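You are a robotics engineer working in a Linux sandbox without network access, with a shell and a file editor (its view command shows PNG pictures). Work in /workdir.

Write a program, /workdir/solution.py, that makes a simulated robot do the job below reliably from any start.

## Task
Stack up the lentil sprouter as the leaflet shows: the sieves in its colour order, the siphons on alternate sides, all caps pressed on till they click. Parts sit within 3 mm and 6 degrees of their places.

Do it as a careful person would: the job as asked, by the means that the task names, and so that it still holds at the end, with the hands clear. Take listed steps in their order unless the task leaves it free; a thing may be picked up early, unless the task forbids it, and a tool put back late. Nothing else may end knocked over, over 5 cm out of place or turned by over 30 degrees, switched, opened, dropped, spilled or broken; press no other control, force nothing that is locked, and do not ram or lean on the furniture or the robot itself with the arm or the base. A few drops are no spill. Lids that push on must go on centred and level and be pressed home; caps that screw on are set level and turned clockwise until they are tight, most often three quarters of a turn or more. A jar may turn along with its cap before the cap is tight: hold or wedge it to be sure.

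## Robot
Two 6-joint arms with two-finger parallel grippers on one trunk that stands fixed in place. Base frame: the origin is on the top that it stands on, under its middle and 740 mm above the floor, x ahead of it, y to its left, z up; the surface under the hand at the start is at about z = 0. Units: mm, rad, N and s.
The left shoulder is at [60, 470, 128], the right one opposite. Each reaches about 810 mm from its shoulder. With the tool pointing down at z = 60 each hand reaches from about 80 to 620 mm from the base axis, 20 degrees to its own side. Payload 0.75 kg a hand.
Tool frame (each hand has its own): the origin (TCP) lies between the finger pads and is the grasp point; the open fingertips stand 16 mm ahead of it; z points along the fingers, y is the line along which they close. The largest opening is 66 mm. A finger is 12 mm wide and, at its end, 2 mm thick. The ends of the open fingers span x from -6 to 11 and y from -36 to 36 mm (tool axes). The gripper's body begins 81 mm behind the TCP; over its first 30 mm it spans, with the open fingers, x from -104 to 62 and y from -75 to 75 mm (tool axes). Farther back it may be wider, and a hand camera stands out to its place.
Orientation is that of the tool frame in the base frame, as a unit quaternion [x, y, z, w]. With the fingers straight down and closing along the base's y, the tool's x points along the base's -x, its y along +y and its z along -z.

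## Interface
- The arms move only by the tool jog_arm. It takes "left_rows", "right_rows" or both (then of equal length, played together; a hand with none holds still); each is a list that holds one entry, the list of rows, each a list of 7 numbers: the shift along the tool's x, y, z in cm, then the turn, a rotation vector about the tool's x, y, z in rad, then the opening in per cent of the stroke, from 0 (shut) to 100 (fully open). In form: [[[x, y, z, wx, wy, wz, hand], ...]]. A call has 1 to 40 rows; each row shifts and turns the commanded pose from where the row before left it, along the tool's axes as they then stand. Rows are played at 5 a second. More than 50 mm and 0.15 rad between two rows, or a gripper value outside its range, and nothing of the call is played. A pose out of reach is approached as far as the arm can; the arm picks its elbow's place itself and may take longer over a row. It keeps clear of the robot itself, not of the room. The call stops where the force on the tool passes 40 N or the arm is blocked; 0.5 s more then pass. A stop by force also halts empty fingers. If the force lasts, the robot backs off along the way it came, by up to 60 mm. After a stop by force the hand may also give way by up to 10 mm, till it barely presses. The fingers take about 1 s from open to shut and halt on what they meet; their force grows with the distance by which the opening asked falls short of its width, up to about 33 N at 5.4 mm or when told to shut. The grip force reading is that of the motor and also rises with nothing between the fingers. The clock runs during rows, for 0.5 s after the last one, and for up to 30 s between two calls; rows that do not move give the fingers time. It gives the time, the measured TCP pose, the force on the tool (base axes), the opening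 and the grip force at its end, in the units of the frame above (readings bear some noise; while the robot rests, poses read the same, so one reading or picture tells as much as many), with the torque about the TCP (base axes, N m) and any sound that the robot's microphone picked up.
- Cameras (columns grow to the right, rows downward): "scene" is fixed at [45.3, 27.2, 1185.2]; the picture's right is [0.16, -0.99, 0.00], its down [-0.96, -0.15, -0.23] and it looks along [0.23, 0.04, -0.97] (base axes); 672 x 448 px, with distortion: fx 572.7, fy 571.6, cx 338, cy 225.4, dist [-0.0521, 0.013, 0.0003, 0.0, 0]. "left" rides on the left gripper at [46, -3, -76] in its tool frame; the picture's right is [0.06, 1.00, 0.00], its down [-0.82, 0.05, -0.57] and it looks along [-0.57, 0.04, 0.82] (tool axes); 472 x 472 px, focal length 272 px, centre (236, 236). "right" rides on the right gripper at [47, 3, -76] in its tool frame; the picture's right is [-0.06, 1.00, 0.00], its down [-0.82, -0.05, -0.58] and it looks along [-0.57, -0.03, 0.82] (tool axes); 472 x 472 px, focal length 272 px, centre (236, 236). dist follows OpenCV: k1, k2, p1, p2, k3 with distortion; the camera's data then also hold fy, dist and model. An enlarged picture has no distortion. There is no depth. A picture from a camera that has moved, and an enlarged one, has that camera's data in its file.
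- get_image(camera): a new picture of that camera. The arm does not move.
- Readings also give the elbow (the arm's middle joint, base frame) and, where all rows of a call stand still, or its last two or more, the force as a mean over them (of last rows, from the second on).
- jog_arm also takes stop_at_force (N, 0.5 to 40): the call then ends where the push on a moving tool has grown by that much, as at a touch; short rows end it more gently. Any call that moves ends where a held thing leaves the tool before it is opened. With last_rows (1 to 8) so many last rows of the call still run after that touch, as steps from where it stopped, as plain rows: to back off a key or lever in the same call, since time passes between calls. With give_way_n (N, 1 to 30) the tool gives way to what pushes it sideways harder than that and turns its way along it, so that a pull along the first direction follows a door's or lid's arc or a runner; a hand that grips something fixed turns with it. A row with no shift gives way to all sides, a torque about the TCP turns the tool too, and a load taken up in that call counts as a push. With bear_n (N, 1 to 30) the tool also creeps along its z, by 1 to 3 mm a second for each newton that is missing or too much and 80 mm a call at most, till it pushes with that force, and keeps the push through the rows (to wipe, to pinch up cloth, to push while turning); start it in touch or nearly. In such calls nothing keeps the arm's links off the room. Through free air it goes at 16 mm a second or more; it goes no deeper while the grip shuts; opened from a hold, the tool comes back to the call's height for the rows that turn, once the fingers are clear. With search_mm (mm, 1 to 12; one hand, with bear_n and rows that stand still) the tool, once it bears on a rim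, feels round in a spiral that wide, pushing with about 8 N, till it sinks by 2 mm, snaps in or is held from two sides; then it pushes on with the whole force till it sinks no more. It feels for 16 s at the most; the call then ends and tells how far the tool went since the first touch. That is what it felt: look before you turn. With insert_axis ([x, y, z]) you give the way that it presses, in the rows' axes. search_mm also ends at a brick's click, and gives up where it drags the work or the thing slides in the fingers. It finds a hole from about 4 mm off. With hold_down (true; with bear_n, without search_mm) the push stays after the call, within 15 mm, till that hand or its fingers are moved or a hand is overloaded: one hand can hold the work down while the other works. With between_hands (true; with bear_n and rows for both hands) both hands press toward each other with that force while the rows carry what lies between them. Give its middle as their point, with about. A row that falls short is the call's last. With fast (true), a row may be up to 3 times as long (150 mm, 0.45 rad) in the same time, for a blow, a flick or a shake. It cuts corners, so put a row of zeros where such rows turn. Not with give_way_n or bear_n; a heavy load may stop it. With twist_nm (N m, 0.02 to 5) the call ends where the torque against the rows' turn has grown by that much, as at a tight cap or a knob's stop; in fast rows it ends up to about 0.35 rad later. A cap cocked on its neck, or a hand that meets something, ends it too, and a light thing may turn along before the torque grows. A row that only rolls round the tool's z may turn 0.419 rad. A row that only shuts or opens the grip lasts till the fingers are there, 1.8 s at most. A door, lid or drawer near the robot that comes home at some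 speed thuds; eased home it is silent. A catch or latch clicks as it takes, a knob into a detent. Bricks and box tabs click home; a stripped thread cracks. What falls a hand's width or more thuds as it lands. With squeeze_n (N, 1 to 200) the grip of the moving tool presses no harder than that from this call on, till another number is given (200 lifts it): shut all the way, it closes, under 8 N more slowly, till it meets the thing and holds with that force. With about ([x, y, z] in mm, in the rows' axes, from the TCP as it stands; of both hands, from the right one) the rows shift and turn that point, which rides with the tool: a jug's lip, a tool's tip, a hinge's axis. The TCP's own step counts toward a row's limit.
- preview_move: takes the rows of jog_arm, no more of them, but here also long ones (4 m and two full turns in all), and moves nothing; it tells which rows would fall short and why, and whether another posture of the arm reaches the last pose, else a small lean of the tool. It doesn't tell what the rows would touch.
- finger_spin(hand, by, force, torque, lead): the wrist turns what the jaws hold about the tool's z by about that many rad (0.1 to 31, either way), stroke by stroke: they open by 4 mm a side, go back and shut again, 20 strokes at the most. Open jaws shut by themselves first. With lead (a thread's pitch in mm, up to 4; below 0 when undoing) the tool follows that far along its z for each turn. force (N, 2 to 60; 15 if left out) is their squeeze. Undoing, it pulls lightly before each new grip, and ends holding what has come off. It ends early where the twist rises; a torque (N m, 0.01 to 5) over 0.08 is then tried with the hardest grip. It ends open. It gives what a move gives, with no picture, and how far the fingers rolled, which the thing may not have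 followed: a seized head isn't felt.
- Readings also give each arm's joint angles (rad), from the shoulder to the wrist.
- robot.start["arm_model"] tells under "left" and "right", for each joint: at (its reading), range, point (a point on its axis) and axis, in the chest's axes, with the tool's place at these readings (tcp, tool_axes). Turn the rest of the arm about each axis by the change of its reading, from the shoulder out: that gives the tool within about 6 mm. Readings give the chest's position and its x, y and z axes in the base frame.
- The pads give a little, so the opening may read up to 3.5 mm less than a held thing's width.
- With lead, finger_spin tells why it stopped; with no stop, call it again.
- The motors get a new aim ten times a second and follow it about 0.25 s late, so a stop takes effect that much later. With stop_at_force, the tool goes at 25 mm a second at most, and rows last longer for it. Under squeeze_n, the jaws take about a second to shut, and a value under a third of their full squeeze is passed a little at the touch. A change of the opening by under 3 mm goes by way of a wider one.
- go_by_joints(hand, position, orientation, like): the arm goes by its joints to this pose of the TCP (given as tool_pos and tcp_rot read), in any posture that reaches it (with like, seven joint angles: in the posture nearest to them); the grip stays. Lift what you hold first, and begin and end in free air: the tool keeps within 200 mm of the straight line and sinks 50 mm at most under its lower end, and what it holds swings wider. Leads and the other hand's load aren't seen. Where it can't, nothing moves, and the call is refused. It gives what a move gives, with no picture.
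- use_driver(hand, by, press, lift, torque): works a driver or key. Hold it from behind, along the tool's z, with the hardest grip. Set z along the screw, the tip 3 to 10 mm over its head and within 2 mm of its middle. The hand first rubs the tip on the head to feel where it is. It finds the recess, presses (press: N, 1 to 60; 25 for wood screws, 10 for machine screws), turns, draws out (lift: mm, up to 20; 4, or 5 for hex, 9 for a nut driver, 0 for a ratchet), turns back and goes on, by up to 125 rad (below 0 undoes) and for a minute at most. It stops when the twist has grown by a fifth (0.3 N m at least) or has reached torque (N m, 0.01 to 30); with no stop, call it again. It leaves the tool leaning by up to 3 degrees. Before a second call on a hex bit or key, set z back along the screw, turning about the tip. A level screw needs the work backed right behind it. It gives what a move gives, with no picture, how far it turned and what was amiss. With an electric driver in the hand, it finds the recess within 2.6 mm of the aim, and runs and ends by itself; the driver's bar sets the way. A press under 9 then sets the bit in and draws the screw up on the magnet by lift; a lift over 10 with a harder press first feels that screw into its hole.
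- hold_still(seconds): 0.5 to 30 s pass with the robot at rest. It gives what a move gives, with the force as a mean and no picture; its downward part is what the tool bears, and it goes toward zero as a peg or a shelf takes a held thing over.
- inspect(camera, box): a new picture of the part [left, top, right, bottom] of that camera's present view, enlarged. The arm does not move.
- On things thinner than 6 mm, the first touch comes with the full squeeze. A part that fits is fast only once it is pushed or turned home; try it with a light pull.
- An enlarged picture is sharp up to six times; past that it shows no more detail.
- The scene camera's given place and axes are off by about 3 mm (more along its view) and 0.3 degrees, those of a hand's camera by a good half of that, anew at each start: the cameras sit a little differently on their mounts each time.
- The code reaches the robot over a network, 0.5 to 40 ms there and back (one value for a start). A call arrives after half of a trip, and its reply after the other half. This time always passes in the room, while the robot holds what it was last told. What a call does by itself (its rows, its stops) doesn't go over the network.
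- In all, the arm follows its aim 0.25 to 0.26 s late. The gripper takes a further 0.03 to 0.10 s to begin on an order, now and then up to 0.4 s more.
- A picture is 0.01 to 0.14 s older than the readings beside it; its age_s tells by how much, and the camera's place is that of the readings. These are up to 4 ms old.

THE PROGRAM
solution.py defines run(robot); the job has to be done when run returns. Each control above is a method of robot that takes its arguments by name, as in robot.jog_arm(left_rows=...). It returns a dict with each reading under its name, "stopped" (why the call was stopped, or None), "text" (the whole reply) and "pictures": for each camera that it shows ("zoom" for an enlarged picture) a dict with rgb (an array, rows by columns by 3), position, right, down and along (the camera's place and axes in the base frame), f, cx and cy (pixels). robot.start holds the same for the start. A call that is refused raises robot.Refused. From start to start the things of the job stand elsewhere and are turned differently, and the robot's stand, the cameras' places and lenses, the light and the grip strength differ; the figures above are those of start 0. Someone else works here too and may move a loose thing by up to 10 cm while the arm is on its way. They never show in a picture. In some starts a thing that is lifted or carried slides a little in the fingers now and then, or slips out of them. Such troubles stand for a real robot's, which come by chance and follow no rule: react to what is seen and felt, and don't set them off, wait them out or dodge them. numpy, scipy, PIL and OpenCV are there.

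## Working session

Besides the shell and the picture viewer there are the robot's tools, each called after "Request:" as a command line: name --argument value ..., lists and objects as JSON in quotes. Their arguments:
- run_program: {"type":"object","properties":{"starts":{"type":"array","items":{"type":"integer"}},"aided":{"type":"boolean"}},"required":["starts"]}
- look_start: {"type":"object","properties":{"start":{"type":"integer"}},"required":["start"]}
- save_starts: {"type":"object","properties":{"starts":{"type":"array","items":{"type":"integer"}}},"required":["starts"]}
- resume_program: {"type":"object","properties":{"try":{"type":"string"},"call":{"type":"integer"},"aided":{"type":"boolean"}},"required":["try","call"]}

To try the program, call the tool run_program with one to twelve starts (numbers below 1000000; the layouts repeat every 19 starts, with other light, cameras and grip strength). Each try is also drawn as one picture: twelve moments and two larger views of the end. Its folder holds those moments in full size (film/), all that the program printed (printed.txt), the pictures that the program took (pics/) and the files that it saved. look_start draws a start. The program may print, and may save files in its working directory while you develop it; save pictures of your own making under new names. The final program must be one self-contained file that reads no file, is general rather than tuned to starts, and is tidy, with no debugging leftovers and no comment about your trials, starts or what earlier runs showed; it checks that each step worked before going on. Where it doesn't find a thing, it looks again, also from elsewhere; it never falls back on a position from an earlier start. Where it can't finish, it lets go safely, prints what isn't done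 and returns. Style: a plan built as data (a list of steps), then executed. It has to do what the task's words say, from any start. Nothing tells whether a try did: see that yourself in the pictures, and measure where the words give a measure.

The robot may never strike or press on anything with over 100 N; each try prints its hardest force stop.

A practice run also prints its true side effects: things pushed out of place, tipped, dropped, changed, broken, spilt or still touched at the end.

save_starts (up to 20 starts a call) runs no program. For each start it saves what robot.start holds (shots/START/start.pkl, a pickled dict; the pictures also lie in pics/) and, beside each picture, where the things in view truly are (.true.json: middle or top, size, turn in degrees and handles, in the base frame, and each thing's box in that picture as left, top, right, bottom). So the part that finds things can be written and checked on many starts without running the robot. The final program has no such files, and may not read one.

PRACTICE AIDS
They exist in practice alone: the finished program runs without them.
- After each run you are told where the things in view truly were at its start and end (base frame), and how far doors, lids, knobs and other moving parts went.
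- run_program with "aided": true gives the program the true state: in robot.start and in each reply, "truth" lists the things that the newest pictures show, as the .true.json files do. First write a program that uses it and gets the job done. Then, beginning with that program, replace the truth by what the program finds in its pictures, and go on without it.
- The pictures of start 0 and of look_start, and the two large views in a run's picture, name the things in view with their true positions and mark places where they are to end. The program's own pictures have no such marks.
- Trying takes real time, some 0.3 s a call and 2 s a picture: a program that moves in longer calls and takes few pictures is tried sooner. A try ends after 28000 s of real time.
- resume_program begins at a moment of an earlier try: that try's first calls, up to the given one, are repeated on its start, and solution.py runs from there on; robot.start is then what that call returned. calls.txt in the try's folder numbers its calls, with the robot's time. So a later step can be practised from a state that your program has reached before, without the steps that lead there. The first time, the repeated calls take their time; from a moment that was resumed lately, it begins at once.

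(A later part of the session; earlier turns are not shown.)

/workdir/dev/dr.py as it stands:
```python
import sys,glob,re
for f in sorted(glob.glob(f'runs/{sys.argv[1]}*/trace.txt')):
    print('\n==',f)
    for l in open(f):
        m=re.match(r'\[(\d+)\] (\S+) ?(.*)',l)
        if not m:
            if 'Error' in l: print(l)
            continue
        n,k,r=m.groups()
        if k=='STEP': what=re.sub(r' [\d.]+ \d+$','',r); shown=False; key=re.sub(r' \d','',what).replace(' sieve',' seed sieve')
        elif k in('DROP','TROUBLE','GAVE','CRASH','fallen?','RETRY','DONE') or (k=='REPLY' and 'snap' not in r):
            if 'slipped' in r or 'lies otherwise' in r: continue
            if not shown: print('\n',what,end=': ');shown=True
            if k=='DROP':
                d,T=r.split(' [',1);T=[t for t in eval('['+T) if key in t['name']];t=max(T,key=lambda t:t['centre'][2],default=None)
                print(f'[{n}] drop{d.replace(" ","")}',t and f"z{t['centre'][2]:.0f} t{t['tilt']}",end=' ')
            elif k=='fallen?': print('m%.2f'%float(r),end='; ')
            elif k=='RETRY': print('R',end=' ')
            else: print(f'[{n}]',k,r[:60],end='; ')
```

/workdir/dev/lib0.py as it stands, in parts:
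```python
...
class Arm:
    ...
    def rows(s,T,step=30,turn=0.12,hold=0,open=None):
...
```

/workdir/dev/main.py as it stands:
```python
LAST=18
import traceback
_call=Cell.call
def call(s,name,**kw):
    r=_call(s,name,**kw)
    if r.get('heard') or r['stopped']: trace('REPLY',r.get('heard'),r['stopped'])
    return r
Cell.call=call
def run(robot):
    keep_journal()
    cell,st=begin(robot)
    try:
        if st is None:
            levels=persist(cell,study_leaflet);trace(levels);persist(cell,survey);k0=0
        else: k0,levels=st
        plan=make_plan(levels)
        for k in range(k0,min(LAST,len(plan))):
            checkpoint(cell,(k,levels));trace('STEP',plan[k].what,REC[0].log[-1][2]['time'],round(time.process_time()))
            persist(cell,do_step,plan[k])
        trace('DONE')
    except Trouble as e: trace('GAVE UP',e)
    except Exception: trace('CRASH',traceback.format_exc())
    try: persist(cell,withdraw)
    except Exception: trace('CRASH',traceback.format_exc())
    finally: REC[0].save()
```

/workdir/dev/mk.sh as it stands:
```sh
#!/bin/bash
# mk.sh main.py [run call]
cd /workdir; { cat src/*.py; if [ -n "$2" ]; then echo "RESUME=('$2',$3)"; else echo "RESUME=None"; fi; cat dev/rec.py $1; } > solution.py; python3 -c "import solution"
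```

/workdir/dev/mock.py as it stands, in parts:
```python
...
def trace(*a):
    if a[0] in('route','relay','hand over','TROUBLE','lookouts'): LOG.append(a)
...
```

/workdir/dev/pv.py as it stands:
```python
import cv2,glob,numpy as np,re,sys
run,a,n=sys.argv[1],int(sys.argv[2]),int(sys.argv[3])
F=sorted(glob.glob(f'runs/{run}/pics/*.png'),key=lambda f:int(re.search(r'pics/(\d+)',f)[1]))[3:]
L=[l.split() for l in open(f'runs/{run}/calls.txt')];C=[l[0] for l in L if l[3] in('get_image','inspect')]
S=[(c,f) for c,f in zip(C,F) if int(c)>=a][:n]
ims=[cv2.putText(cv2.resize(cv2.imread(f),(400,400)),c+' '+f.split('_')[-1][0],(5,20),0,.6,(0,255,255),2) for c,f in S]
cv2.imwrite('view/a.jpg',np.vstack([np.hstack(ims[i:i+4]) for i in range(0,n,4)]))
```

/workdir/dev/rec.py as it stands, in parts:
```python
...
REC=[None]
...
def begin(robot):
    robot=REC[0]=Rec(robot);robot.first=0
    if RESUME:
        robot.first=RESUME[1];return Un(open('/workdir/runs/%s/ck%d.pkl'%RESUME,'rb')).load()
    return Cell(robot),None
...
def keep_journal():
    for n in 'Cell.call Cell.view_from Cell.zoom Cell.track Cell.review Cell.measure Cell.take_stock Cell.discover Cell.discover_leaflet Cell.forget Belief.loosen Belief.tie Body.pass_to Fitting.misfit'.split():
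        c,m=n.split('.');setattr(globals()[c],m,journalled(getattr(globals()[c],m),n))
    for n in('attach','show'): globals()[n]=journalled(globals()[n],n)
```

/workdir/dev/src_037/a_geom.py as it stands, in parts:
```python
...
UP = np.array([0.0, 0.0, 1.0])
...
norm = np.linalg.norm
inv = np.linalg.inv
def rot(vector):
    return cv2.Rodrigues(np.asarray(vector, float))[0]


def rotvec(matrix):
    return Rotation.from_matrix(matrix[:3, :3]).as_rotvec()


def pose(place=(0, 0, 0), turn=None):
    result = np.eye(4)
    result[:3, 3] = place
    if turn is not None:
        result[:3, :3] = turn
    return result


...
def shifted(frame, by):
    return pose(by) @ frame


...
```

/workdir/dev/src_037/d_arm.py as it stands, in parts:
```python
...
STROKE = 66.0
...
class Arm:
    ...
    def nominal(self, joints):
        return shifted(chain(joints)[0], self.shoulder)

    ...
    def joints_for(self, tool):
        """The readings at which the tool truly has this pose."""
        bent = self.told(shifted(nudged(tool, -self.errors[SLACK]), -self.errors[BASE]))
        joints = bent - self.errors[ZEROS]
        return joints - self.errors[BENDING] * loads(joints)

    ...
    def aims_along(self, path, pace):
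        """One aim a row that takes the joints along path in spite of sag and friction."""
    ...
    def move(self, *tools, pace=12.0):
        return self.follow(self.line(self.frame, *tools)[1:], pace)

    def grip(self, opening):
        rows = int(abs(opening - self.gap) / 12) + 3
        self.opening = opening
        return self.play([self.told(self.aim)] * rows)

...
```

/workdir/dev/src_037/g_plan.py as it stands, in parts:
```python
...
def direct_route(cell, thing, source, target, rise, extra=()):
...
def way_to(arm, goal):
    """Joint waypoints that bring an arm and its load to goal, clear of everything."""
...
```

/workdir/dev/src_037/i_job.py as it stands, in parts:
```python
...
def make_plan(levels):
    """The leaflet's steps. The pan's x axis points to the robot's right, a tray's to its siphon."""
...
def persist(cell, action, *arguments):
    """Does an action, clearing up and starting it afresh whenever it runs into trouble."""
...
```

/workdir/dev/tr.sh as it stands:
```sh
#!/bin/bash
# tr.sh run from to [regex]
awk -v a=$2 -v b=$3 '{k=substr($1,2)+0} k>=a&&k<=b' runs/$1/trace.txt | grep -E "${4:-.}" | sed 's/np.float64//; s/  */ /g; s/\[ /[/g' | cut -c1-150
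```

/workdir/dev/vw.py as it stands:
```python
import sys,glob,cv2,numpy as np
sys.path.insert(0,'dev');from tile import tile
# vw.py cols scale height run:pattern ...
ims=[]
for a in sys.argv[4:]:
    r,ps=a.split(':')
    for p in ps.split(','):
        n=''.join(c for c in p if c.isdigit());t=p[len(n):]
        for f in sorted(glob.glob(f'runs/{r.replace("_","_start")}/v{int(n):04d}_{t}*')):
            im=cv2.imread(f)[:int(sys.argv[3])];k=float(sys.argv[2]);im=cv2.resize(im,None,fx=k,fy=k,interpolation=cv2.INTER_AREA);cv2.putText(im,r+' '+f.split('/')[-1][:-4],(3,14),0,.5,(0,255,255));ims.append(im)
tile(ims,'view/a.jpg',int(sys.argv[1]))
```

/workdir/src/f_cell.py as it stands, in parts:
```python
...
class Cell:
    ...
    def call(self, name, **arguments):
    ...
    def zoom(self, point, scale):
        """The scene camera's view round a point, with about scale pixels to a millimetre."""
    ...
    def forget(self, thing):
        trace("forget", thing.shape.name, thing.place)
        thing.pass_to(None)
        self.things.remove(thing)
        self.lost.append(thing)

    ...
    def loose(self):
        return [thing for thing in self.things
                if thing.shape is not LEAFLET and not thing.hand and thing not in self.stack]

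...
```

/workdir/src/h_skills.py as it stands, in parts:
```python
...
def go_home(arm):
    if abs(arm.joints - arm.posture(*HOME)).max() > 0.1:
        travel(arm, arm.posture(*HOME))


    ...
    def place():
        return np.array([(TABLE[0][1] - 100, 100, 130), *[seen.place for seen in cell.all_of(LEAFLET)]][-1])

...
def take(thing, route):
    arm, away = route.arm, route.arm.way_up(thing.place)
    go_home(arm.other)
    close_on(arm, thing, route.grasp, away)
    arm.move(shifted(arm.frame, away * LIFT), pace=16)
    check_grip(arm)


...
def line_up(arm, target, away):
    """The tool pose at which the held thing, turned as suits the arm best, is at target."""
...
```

Request:
run_program --starts '[300,305,311,316]' --aided true

```text
start 300: the program ran to its end; ended at 2697 s after 1300 calls; force stops 0; side effects: none; picture: runs/044_start300/film.png
truly, at the start (base frame, mm): 
truly, at the end (base frame, mm): drip pan middle [393.0, 70.0, 20.0], turned -90.0 degrees; sprouting tray middle [393.0, 72.0, 185.0], turned -90.0 degrees; green seed sieve middle [393.0, 87.0, 49.0], turned 90.0 degrees; sprouting tray middle [393.0, 71.0, 152.0], turned 90.0 degrees; orange seed sieve middle [393.0, 51.0, 82.0], turned 90.0 degrees; sprouting tray middle [394.0, 70.0, 119.0], turned -90.0 degrees; blue seed sieve middle [394.0, 88.0, 115.0], turned 90.0 degrees; sprouting tray middle [394.0, 70.0, 86.0], turned 90.0 degrees; yellow seed sieve middle [395.0, 54.0, 148.0], turned -90.0 degrees; sprouting tray middle [394.0, 70.0, 53.0], turned -90.0 degrees; purple seed sieve middle [394.0, 89.0, 181.0], turned 90.0 degrees; sprouter lid middle [393.0, 72.0, 213.0], turned -89.0 degrees; watering funnel middle [159.0, 297.0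, 17.0], turned 144.0 degrees; siphon cap middle [394.0, 30.0, 182.0], turned -35.0 degrees; siphon cap middle [394.0, 28.0, 116.0], turned -132.0 degrees; vent cap middle [90.0, 358.0, 8.0], turned -10.0 degrees

start 305: the program ran to its end; ended at 380 s after 169 calls; force stops 0; side effects: none; picture: runs/044_start305/film.png
truly, at the start (base frame, mm): drip pan middle [358.0, 35.0, 20.0], turned -90.0 degrees; sprouting tray middle [151.0, -112.0, 20.0], turned -78.0 degrees; green seed sieve middle [420.0, 303.0, 9.0], turned -113.0 degrees; sprouting tray middle [185.0, -270.0, 20.0], turned -139.0 degrees; orange seed sieve middle [289.0, 187.0, 9.0], turned -100.0 degrees; sprouting tray middle [376.0, -138.0, 20.0], turned -87.0 degrees; blue seed sieve middle [474.0, 495.0, 9.0], turned -27.0 degrees; sprouting tray middle [358.0, -310.0, 20.0], turned -93.0 degrees; yellow seed sieve middle [445.0, 163.0, 9.0], turned -109.0 degrees; sprouting tray middle [520.0, -161.0, 20.0], turned -92.0 degrees; purple seed sieve middle [337.0, 334.0, 9.0], turned -108.0 degrees; sprouter lid middle [497.0, -348.0, 15.0], turned -69.0 degrees; watering funnel middle [207.0, 13.0, 21.0], turned -85.0 degrees; siphon cap middle [168.0, 190.0, 9.0], turned 43.0 degrees; siphon cap middle [208.0, 153.0, 9.0], turned -81.0 degrees; siphon cap middle [236.0, 367.0, 9.0], turned -61.0 degrees
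truly, at the end (base frame, mm): drip pan middle [358.0, 35.0, 20.0], turned -90.0 degrees; sprouting tray middle [151.0, -112.0, 20.0], turned -78.0 degrees; green seed sieve middle [358.0, 54.0, 49.0], turned -90.0 degrees; sprouting tray middle [185.0, -270.0, 20.0], turned -139.0 degrees; orange seed sieve middle [289.0, 187.0, 9.0], turned -100.0 degrees; sprouting tray middle [358.0, 35.0, 53.0], turned -90.0 degrees; blue seed sieve middle [474.0, 495.0, 9.0], turned -27.0 degrees; sprouting tray middle [358.0, -310.0, 20.0], turned -93.0 degrees; yellow seed sieve middle [445.0, 163.0, 9.0], turned -109.0 degrees; sprouting tray middle [520.0, -161.0, 20.0], turned -92.0 degrees; purple seed sieve middle [337.0, 334.0, 9.0], turned -108.0 degrees; sprouter lid middle [497.0, -348.0, 15.0], turned -69.0 degrees; watering funnel middle [174.0, 3.0, 21.0], turned -98.0 degrees; siphon cap middle [168.0, 190.0, 9.0], turned 43.0 degrees; siphon cap middle [208.0, 153.0, 9.0], turned -81.0 degrees; siphon cap middle [236.0, 367.0, 9.0], turned -61.0 degrees

start 311: the program ran to its end; ended at 776 s after 349 calls; force stops 0; side effects: none; picture: runs/044_start311/film.png
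truly, at the start (base frame, mm): drip pan middle [393.0, -1.0, 20.0], turned -90.0 degrees; sprouting tray middle [287.0, -182.0, 20.0], turned -97.0 degrees; green seed sieve middle [433.0, 336.0, 9.0], turned 124.0 degrees; sprouting tray middle [129.0, -249.0, 20.0], turned 46.0 degrees; orange seed sieve middle [290.0, 147.0, 9.0], turned -62.0 degrees; sprouting tray middle [427.0, -160.0, 20.0], turned -83.0 degrees; blue seed sieve middle [291.0, 502.0, 9.0], turned 132.0 degrees; sprouting tray middle [339.0, -403.0, 20.0], turned 42.0 degrees; yellow seed sieve middle [479.0, 127.0, 9.0], turned -58.0 degrees; sprouting tray middle [537.0, -221.0, 20.0], turned -87.0 degrees; purple seed sieve middle [337.0, 403.0, 9.0], turned -54.0 degrees; sprouter lid middle [596.0, -368.0, 15.0], turned -150.0 degrees; watering funnel middle [268.0, -21.0, 21.0], turned -90.0 degrees; siphon cap middle [212.0, -121.0, 9.0], turned -62.0 degrees; siphon cap middle [349.0, 197.0, 9.0], turned 59.0 degrees; siphon cap middle [153.0, 79.0, 9.0], turned -49.0 degrees
truly, at the end (base frame, mm): drip pan middle [393.0, -1.0, 20.0], turned -90.0 degrees; sprouting tray middle [393.0, -1.0, 53.0], turned -90.0 degrees; green seed sieve middle [296.0, 30.0, 10.0], turned 90.0 degrees; sprouting tray middle [129.0, -249.0, 20.0], turned 46.0 degrees; orange seed sieve middle [290.0, 147.0, 9.0], turned -62.0 degrees; sprouting tray middle [427.0, -160.0, 20.0], turned -83.0 degrees; blue seed sieve middle [291.0, 502.0, 9.0], turned 132.0 degrees; sprouting tray middle [339.0, -403.0, 20.0], turned 42.0 degrees; yellow seed sieve middle [479.0, 127.0, 9.0], turned -58.0 degrees; sprouting tray middle [537.0, -221.0, 20.0], turned -87.0 degrees; purple seed sieve middle [337.0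, 403.0, 9.0], turned -54.0 degrees; sprouter lid middle [596.0, -368.0, 15.0], turned -150.0 degrees; watering funnel middle [268.0, -24.0, 21.0], turned -87.0 degrees; siphon cap middle [212.0, -121.0, 9.0], turned -62.0 degrees; siphon cap middle [349.0, 197.0, 9.0], turned 59.0 degrees; siphon cap middle [153.0, 79.0, 9.0], turned -49.0 degrees

start 316: the program ran to its end; ended at 3501 s after 1833 calls; force stops 0; side effects: none; picture: runs/044_start316/film.png
truly, at the start (base frame, mm): 
truly, at the end (base frame, mm): drip pan middle [393.0, 70.0, 20.0], turned -90.0 degrees; sprouting tray middle [394.0, 68.0, 185.0], turned -89.0 degrees; green seed sieve middle [394.0, 87.0, 49.0], turned 90.0 degrees; sprouting tray middle [394.0, 68.0, 152.0], turned 91.0 degrees; orange seed sieve middle [394.0, 51.0, 82.0], turned 90.0 degrees; sprouting tray middle [393.0, 69.0, 119.0], turned -89.0 degrees; blue seed sieve middle [394.0, 87.0, 115.0], turned 90.0 degrees; sprouting tray middle [394.0, 69.0, 86.0], turned 90.0 degrees; yellow seed sieve middle [394.0, 52.0, 148.0], turned -89.0 degrees; sprouting tray middle [394.0, 70.0, 53.0], turned -90.0 degrees; purple seed sieve middle [394.0, 86.0, 181.0], turned 91.0 degrees; sprouter lid middle [394.0, 67.0, 213.0], turned -89.0 degrees; watering funnel middle [393.0, 103.0, 229.0], turned 100.0 degrees; vent cap middle [467.0, 524.0, 8.0], turned 127.0 degrees
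```

```bash
cd /workdir; python3 dev/dr.py 044
```

```text
== runs/044_start300/trace.txt

 tray 1: [39] REPLY None stopped in row 9 (right hand): the held thing left the ; [39] TROUBLE the right arm stopped short; m0.42; [141] drop(8,0,0) None 
 green sieve: [168] drop(0,-100,0) None m0.00; [193] drop(-9,0,0) z49 t0 m0.87; [212] drop(25,5,10) z56 t12 m0.95; 
 tray 2: m0.00; 
 orange sieve: [342] drop(0,15,0) z82 t0 m0.92; [362] drop(-20,0,0) z82 t0 m0.89; 
 tray 3: [427] TROUBLE there is no clear way for the left arm; [448] drop(0,9,0) z123 t5 m0.81; [468] drop(12,12,0) z126 t0 m0.88; 
 blue sieve: [513] drop(30,0,0) z123 t12 m0.89; [535] drop(6,-6,0) z119 t6 m0.94; 
 yellow sieve: [639] REPLY None stopped in row 1 (left hand): the held thing left the t; [639] TROUBLE the left arm stopped short; m0.94; 
 tray 5: [715] drop(-7,2,0) z192 t2 R [724] REPLY None stopped in row 5 (left hand): the held thing left the t; [724] TROUBLE the left arm stopped short; m0.93; 
 purple sieve: [772] drop(-12,-12,0) z214 t0 m0.98; [791] drop(15,4,0) z185 t6 m0.92; 
 lid: [865] drop(7,0,0) z217 t4 m0.99; [884] drop(0,0,0) z213 t0 m0.97; [903] drop(-5,8,0) z220 t0 m0.99; 
 funnel: [940] TROUBLE the fingers did not close on the funnel; [966] REPLY thud None; [968] drop(0,0,0) None m0.00; [1063] TROUBLE the funnel is not where it was seen; [1144] TROUBLE the funnel is not where it was seen; [1154] TROUBLE the funnel is not where it was seen; [1299] TROUBLE no funnel is to be seen; [1299] GAVE UP no funnel is to be seen; 
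== runs/044_start305/trace.txt

 tray 1: [46] drop(8,0,0) z60 t0 m0.92; [65] drop(-5,-7,0) z57 t5 m0.93; 
 green sieve: [106] drop(0,-100,0) None m0.47; [131] drop(-9,0,0) z49 t0 m0.82; [143] TROUBLE the fingers did not close on the green sieve; [151] TROUBLE the fingers did not close on the green sieve; [159] TROUBLE the fingers did not close on the green sieve; [167] TROUBLE the fingers did not close on the green sieve; [167] GAVE UP the fingers did not close on the green sieve; 
== runs/044_start311/trace.txt

 tray 1: [46] drop(8,0,0) z57 t4 m0.90; [66] drop(-5,-7,0) z60 t0 m0.87; 
 green sieve: [111] drop(0,-100,0) None m0.00; [126] TROUBLE the green sieve is not where it was seen; m0.00; [136] TROUBLE the green sieve is not where it was seen; m0.00; [241] TROUBLE the green sieve is not where it was seen; [247] TROUBLE the green sieve is not where it was seen; [348] TROUBLE the green sieve is not where it was seen; [348] GAVE UP the green sieve is not where it was seen; 
== runs/044_start316/trace.txt

 tray 1: [84] drop(8,0,0) None m0.93; [103] drop(-5,-7,0) None m0.92; 
 green sieve: [147] REPLY thud None; [149] drop(0,-100,0) None m0.46; [172] drop(-9,0,0) None m0.87; [191] drop(25,5,10) None m0.91; 
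 orange sieve: [283] drop(0,15,0) None m0.94; [303] drop(-20,0,0) None m0.91; 
 tray 3: [374] drop(0,9,0) None m0.88; [393] drop(12,12,0) None m0.91; 
 blue sieve: [441] drop(30,0,0) None m0.89; [461] drop(6,-6,0) None m0.94; 
 tray 5: [606] drop(-7,2,0) None m0.87; 
 purple sieve: [647] REPLY thud stopped in row 30 (left hand): the held thing left the ; [647] TROUBLE the left arm stopped short; [674] drop(-12,-12,0) None m0.99; [693] drop(15,4,0) None m0.94; 
 lid: [761] drop(7,0,0) None m0.99; [781] drop(0,0,0) None m0.96; [803] drop(-5,8,0) None m0.99; 
 funnel: [860] drop(0,0,0) z231 t69 m0.49; [1022] TROUBLE no funnel is to be seen; [1184] TROUBLE no funnel is to be seen; [1346] TROUBLE no funnel is to be seen; [1508] TROUBLE no funnel is to be seen; [1670] TROUBLE no funnel is to be seen; [1832] TROUBLE no funnel is to be seen; [1832] GAVE UP no funnel is to be seen; 
```

```bash
cd /workdir && f(){ bash dev/tr.sh $1 $2 $3 | grep -v verdict | sed 's/np.float64//g; s/\(\.[0-9][0-9]\)[0-9]*/\1/g' | cut -c1-130; echo; }; f 044_start300 33 50; f 044_start300 622 640; f 044_start300 705 725; f 044_start316 636 648; f 044_start305 136 151
```

```text
[33] take H tray 0.93/0.55
[34] settle [-0.16 -0.48 -0.67]
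[35] gap 2.0
[36] lookouts [(-90, (0.7)), (-15, (0.8))]
[38] base H drip 0.97/0.91
[39] REPLY None stopped in row 9 (right hand): the held thing left the tool; the commanded pose is now the measured one
[39] TROUBLE the right arm stopped short
[39] forget tray [391.51 54.68 53.17]
[41] lookouts [(-30, (0.2)), (60, (0.3))]
[46] fallen? 0.42
[49] stock H drip 0.85/0.76 green 0.98/1.00 orang 1.00/1.00 yello 1.00/1.00 funne 0.93/0.90 sipho 1.00/1.00 sipho 1.00/1.00 sipho 

[622] take H yello 1.00/0.83
[623] settle [0.16 -0.35 -0.56]
[624] gap 10.3
[625] lookouts [(-45, (4.9)), (30, (3.1))]
[627] base H tray 0.89/1.00
[629] own H yello 0.92/0.54
[630] look H tray 0.71/0.75 yello 0.92/0.80
[630] misfit [-0.51 1.43 52.82 0.01 0.2 -3.78] 53.0 err [0.63 -1.16 1.18] tilt 1
[633] look H tray 0.62/0.46 yello 0.67/0.89
[633] misfit [-0.32 2.66 40.08 0.23 0.12 0.35] 40.3 err [0.76 -0.97 0.43] tilt 1
[634] settle [-0.02 0.75 -2.11]
[636] own H yello 0.91/0.53
[637] touch H yello 0.92/0.51
[637] misfit [0.66 2.91 24.16 0.18 0.13 0.17] 24.4 err [0.74 -0.71 0.51] tilt 1
[638] settle [-0.14 0.3 -3.08]
[639] REPLY None stopped in row 1 (left hand): the held thing left the tool; the commanded pose is now the measured one
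[639] TROUBLE the left arm stopped short
[639] forget yellow sieve [387.37 49.87 152.87]

[705] settle [0.04 -0.26 1.7 ]
[706] gap 2.1
[708] lookouts [(-30, (3.6)), (60, (1.7))]
[710] base H tray 0.97/0.86
[715] DROP (-7, 2, 0) [{'name': 'sprouting tray', 'centre': [390.0, 64.0, 192.0], 'size': [120.0, 85.0, 40.0], 'yaw': -90.0, 'tilt
[716] moved tray 0.54
[716] look H tray 0.67/0.42 tray 0.28/0.77
[716] misfit [-2.9 -6.87 26.71 0.42 -0.01 -0.05] 27.2 err [1.96 -1.04 19.71] tilt 2
[719] moved tray 0.27
[719] look H tray 0.91/0.40 tray 0.84/0.99
[719] misfit [-4.62 -0.66 6.51 -0.36 1.8 0.24] 8.2 err [0.86 -0.56 0.5 ] tilt 2
[720] settle [0.45 0.12 1.89]
[720] misfit [-0.61 -0.17 7.97 0.11 0.2 -0.19] 8.2 err [2.31 -1.23 3.96] tilt 5
[721] misfit [-0.13 -0.9 8.36 -0.82 -0.85 -0.23] 9.8 err [2.43 -1.65 4.35] tilt 4
[723] touch H tray 0.68/1.00
[723] misfit [-0.42 -1.69 6.1 -0.47 0.97 -0.2 ] 7.3 err [2.78 -1.56 2.1 ] tilt 5
[723] misfit [-0.42 -1.69 6.1 -0.47 0.97 -0.2 ] 7.3 err [2.78 -1.56 2.1 ] tilt 5
[723] RETRY [0. 0.5 0. ]
[724] REPLY None stopped in row 5 (left hand): the held thing left the tool; the commanded pose is now the measured one
[724] TROUBLE the left arm stopped short
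[724] forget tray [388.69 67.71 181.87]

[637] take H purpl 1.00/0.93
[637] TROUBLE the purple sieve lies otherwise than it seemed to
[637] route purple sieve [357.28 338.66 -0.01] 1.32 ('left', (4, (-0.27)))
[639] take H purpl 1.00/0.91
[641] take H purpl 1.00/0.72
[642] settle [0.13 0.31 -0.03]
[643] gap 10.4
[644] lookouts [(-15, (3.3)), (60, (2.5))]
[646] base H tray 0.92/1.00
[647] REPLY thud stopped in row 30 (left hand): the held thing left the tool; the commanded pose is now the measured one
[647] TROUBLE the left arm stopped short
[647] forget purple sieve [324.49 169.92 317.31]

[136] fallen? 0.81
[136] fallen H green 0.89/0.76
[136] route green sieve [364.26 18.28 39.92] 1.15 ('left', (4, (0.13)))
[138] take H green 0.74/0.65
[140] moved green sieve 0.65
[140] take H green 0.84/0.53
[141] settle [-1.06 0.66 -0.23]
[142] gap 0.0
[143] TROUBLE the fingers did not close on the green sieve
[144] route green sieve [362.07 21.91 39.39] 1.14 ('left', (0, (0.13)))
[146] take H green 0.75/0.77
[148] take H green 0.79/0.58
[149] settle [-0.42 1.42 -0.37]
[150] gap 0.0
[151] TROUBLE the fingers did not close on the green sieve
```

```bash
cd /workdir && f(){ bash dev/tr.sh $1 $2 $3 | grep "add\|forget\|TROUBLE\|route" | sed 's/np.float64//g; s/\(\.[0-9][0-9]\)[0-9]*/\1/g' | cut -c1-130; echo; }; f 044_start300 40 260; python3 dev/pv.py 044_start300 38 4; cp view/a.jpg view/b.jpg; python3 dev/vw.py 3 0.5 944 044_305:136,138,140,148 044_311:126,136
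```

```text
[127] route tray [553.9 -77.1 -0.1] 2.63 ('right', (7, (-0.41)))
[153] route green sieve [419.43 332.09 -0.01] 0.58 ('left', (3, (0.0)))
[168] forget green sieve [287.29 82.08 94.13]
[168] TROUBLE the green sieve slipped out of the fingers
[176] add green sieve [290.22 61.55 0. ]
[176] route green sieve [290.23 61.54 -0. ] 0.99 ('left', (0, (0.0)))
[179] TROUBLE the green sieve lies otherwise than it seemed to
[179] route green sieve [289.97 61.31 0.03] 1.00 ('left', (4, (0.0)))
[193] forget green sieve [385.64 90.49 93.9 ]
[193] TROUBLE the green sieve slipped out of the fingers
[198] route green sieve [387.76 84.25 40.41] 0.72 ('left', (3, (0.0)))
[212] forget green sieve [391.78 57.63 100.91]
[212] TROUBLE the green sieve slipped out of the fingers
[218] route green sieve [387.53 56.25 47.36] 0.66 ('left', (2, (0.0)))
[245] route siphon cap [229.49 191.58 -0.13] 1.41 ('left', (0, (-0.27)))
```

View /workdir/view/b.jpg

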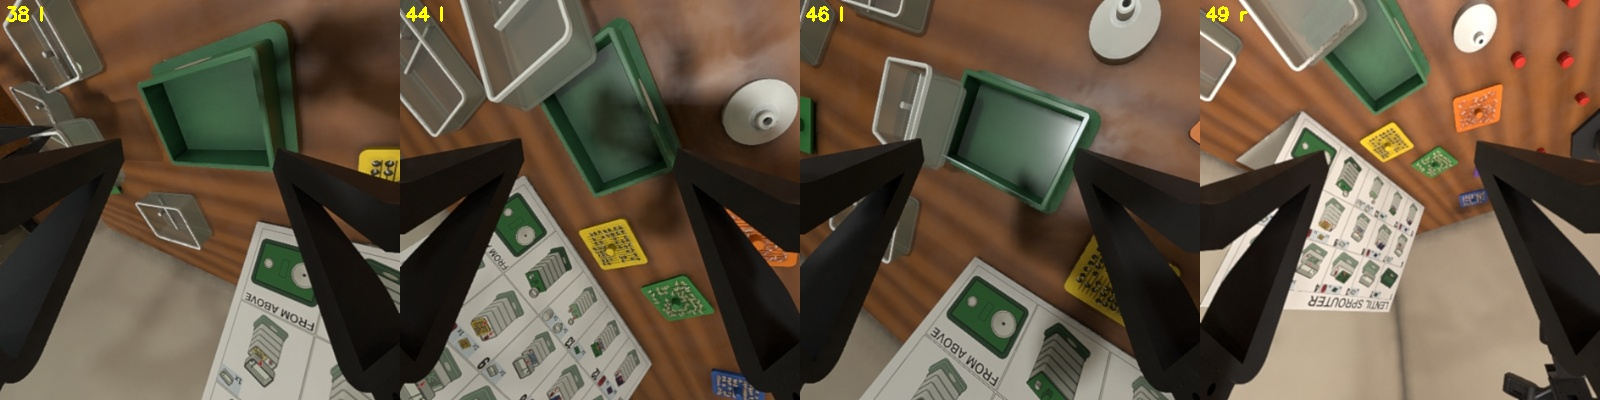

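View /workdir/view/a.jpg

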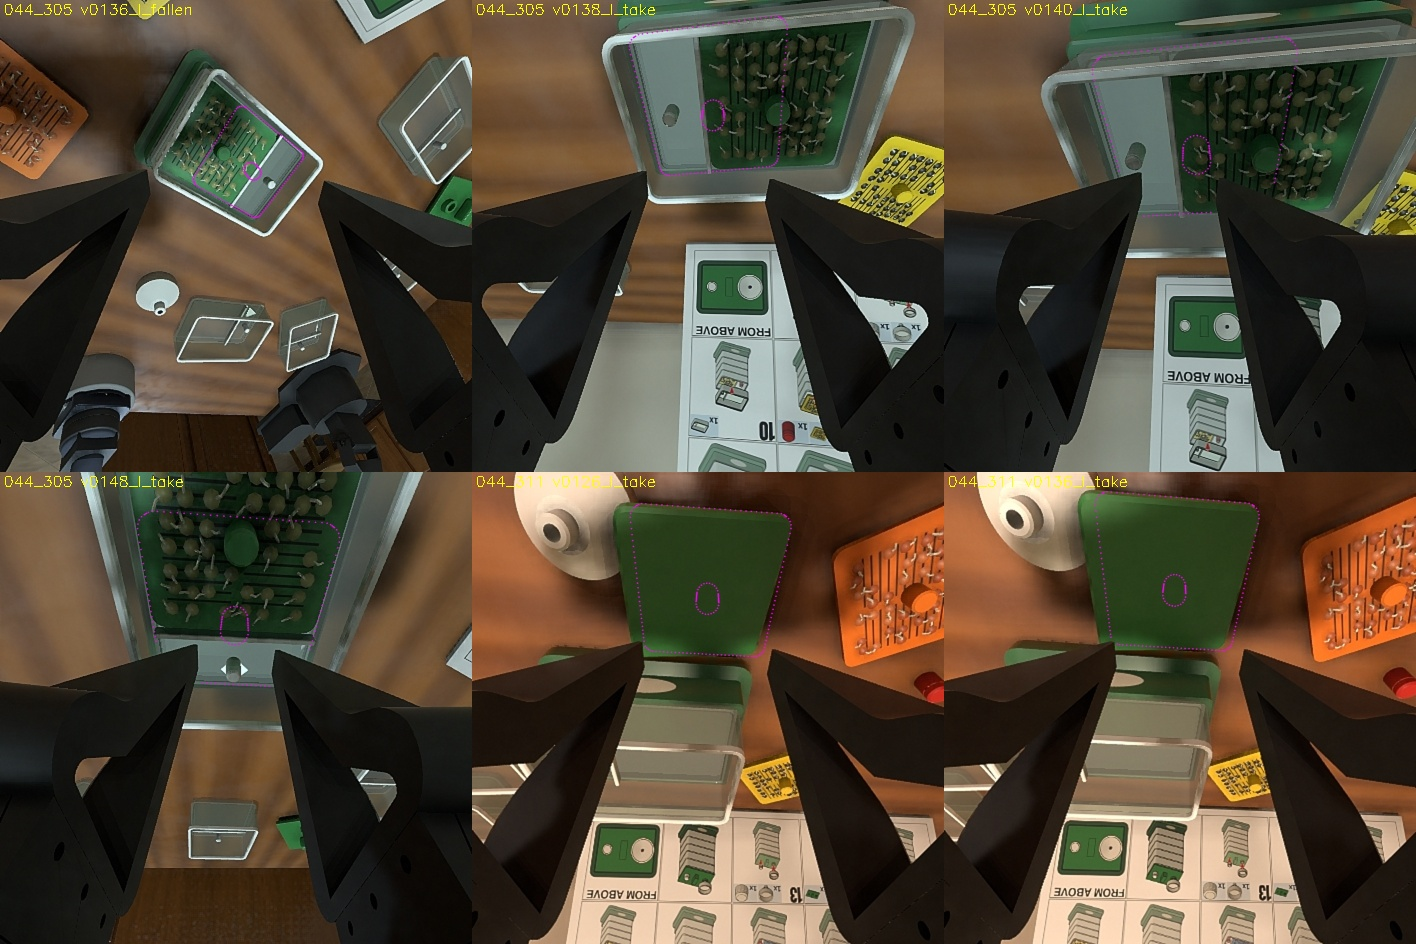

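```bash
cd /workdir && cat > dev/main5.py <<'E'
import traceback
def midway(arm,goal,share):
    aims=arm.aims_along(way_to(arm,goal),36.)
    k=int(share*len(aims));rows=[];g=arm.gap
    for i,joints in enumerate(aims[:k+3][:40]):
        step = inv(arm.aim) @ arm.nominal(joints)
        shift, turn = np.round(step[:3, 3] / 10, 2), np.round(rotvec(step), 4)
        arm.aim = arm.aim @ pose(10 * shift, rot(turn))
        rows.append([float(v) for v in (*shift, *turn, 100 * (g+12)*(i>=k-1) / STROKE)])
    arm.cell.call("jog_arm", **{arm.name + "_rows": [rows]})
    arm.grip(g+12);arm.move(shifted(arm.frame,UP*25));arm.grip(0)
def run(robot):
    keep_journal()
    cell,st=begin(robot)
    levels=persist(cell,study_leaflet);persist(cell,survey)
    plan=make_plan(levels);rng=np.random.default_rng(int(cell.stack[0].place[0]*100))
    try:
        for thing in sorted(cell.loose(),key=lambda t:t.shape.girth):
            if thing.shape.girth>30: break
            target=shifted(cell.stack[0].frame,UP*rng.uniform(60,220))
            route=direct_route(cell,thing,thing.frame,target,30)
            if not route.arm: continue
            try: take(thing,route)
            except Trouble as e: trace('T',e);continue
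            arm=route.arm
            midway(arm,arm.joints_for(line_up(arm,target,UP*30)),rng.uniform(.3,.75));p=thing.place
            arm.load=None;cell.forget(thing);go_home(arm)
            v=cell.zoom(p*(1,1,0),1.5)
            T=REC[0].log[-1][2]['truth']
            trace('DROP',thing.shape.name,p,[(t['centre'],t['tilt']) for t in T if thing.shape.name in t['name'] and all(norm(np.subtract(t['centre'],o.place)[:2])>15 for o in cell.loose())])
    except Exception: trace('CRASH',traceback.format_exc())
E
bash dev/mk.sh dev/main5.py
```

```text
(no output)
```

Request:
run_program --starts '[300,316]' --aided true

```text
start 300: the program ran to its end; ended at 280 s after 141 calls; force stops 0; side effects: none; picture: runs/045_start300/film.png
truly, at the start (base frame, mm): 
truly, at the end (base frame, mm): drip pan middle [393.0, 70.0, 20.0], turned -90.0 degrees; sprouting tray middle [285.0, -144.0, 20.0], turned -90.0 degrees; green seed sieve middle [425.0, 333.0, 9.0], turned -78.0 degrees; sprouting tray middle [95.0, -222.0, 20.0], turned -101.0 degrees; orange seed sieve middle [307.0, 249.0, 9.0], turned -105.0 degrees; sprouting tray middle [403.0, -110.0, 20.0], turned -90.0 degrees; blue seed sieve middle [402.0, 551.0, 9.0], turned -14.0 degrees; sprouting tray middle [354.0, -307.0, 20.0], turned -111.0 degrees; yellow seed sieve middle [473.0, 220.0, 9.0], turned -90.0 degrees; sprouting tray middle [559.0, -76.0, 20.0], turned -84.0 degrees; purple seed sieve middle [320.0, 422.0, 9.0], turned -113.0 degrees; sprouter lid middle [511.0, -310.0, 15.0], turned -79.0 degrees; watering funnel middle [290.0, 94.0, 21.0], turned -56.0 degrees; siphon cap middle [300.0, 166.0, 7.0], turned -38.0 degrees; siphon cap middle [279.0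, 199.0, 9.0], turned 129.0 degrees; siphon cap middle [315.0, 220.0, 15.0], turned 96.0 degrees

start 316: the program ran to its end; ended at 289 s after 154 calls; force stops 0; side effects: none; picture: runs/045_start316/film.png
truly, at the start (base frame, mm): 
truly, at the end (base frame, mm): drip pan middle [393.0, 70.0, 20.0], turned -90.0 degrees; sprouting tray middle [155.0, -38.0, 20.0], turned -130.0 degrees; green seed sieve middle [452.0, 315.0, 9.0], turned -94.0 degrees; sprouting tray middle [195.0, -338.0, 20.0], turned -58.0 degrees; orange seed sieve middle [296.0, 228.0, 9.0], turned -113.0 degrees; sprouting tray middle [414.0, -119.0, 20.0], turned -90.0 degrees; blue seed sieve middle [275.0, 526.0, 9.0], turned 111.0 degrees; sprouting tray middle [348.0, -297.0, 20.0], turned -123.0 degrees; yellow seed sieve middle [473.0, 220.0, 9.0], turned -90.0 degrees; sprouting tray middle [509.0, -105.0, 20.0], turned -85.0 degrees; purple seed sieve middle [358.0, 335.0, 9.0], turned -90.0 degrees; sprouter lid middle [617.0, -233.0, 15.0], turned -106.0 degrees; watering funnel middle [327.0, -17.0, 17.0], turned 34.0 degrees; siphon cap middle [530.0, 327.0, 9.0], turned 6.0 degrees; siphon cap middle [372.0, 57.0, 21.0], turned 47.0 degrees; siphon cap middle [291.0, 133.0, 7.0], turned -44.0 degrees
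```

```bash
cd /workdir && grep -h "DROP\|CRASH\|] T \|Error" runs/045*/trace.txt | sed 's/\.0\b//g' | cut -c1-230
```

```text
[62] DROP siphon cap [374.3  270.47 156.98] []
[75] DROP siphon cap [278.15 155.48 121.2 ] []
[88] DROP siphon cap [262.17 136.67 105.66] []
[101] DROP siphon cap [343.29  91.69 161.9 ] [([300, 166, 7], 88), ([315, 220, 15], 90)]
[114] DROP siphon cap [266.44  90.31 138.01] [([300, 166, 7], 88), ([279, 199, 9], 180), ([315, 220, 15], 90)]
[128] DROP vent cap [307.31  86.13 183.54] []
[141] DROP funnel [337.69  86.88 139.2 ] [([290, 94, 21], 180)]
[76] DROP siphon cap [487.09 273.32 158.26] []
[89] DROP siphon cap [314.15  91.73 135.36] []
[102] DROP siphon cap [417.1  222.32 155.35] []
[115] DROP siphon cap [396.59  73.01 170.83] []
[128] DROP siphon cap [376.47 122.41 110.55] []
[141] DROP vent cap [497.84 277.73 148.34] []
[154] DROP funnel [389.05  66.07 205.6 ] [([327, -17, 17], 53)]
```

```bash
cd /workdir && grep "^\[136\] verdict" runs/044_start305/trace.txt | sed 's/np.float64//g; s/array//g; s/np.str_//g; s/, dtype=float32//g; s/  */ /g' | cut -c14-170; grep -h "verdict" runs/044_start*/trace.txt | wc -l
```

```text
 [((0.76), ([-0.16, -0.07]), ('white')), ((0.81), ([-0.17, -0.15]), ('white'))] [ -2.4 -34.02 34.6 2.11 -0.72 0.22]
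 [((0.73), ([-0.3 , -0.17]), ('green')), ((0.47), ([ 0.06, -0.28]), ('white'))] [ 2.75 22.71 34.65 -1.96 7.4 -0.97]
 [((0.95), ([-0.62, -0.43]), ('green')), ((0.87), ([-0.65, -0.44]), ('green'))] [-0.61 -0.6 0.15 -0.23 -1.43 -0.38]
 [((0.93), ([-0.24, -0.12]), ('green')), ((0.88), ([-0.34, -0.21]), ('green'))] [ 0.41 -32.24 -1.16 -3.37 -2.42 1.27]
 [((0.75), ([-0.47, -0.28]), ('green')), ((0.65), ([-0.27, -0.13]), ('green'))] [-10.72 4.32 9.84 -3.13 -19.96 3.79]
 [((0.87), ([-0.6 , -0.41]), ('green')), ((0.89), ([-0.45, -0.26]), ('green'))] [-1. -0.25 1.7 0.3 -8.63 -0.27]
 [((0.87), ([-0.53, -0.32]), ('green')), ((0.8), ([-0.6, -0.4]), ('green'))] [-0.79 1.09 7.78 -0.46 13.01 0.39]
 [((0.87), ([-0.32, -0.17]), ('green')), ((0.76), ([-0.6 , -0.41]), ('green'))] [-1.92 2.27 9.87 -1.6 12.13 -1.98]
 [((0.63), ([-0.33, -0.2 ]), ('green')), ((0.93), ([-0.56, -0.38]), ('green'))] [-2.7 0.91 12.98 14.53 1.06 -0.05]
 [((0.94), ([-0.6, -0.4]), ('green')), ((0.64), ([-0.32, -0.2 ]), ('green'))] [-3.05 0.79 13.79 14.41 1.96 -0.28]
 [((0.74), ([-0.46, -0.26]), ('green')), ((0.52), ([-0.53, -0.35]), ('green'))] [ -3.59 0.83 4.56 -13.21 -3.07 -5.6 ]
441
```

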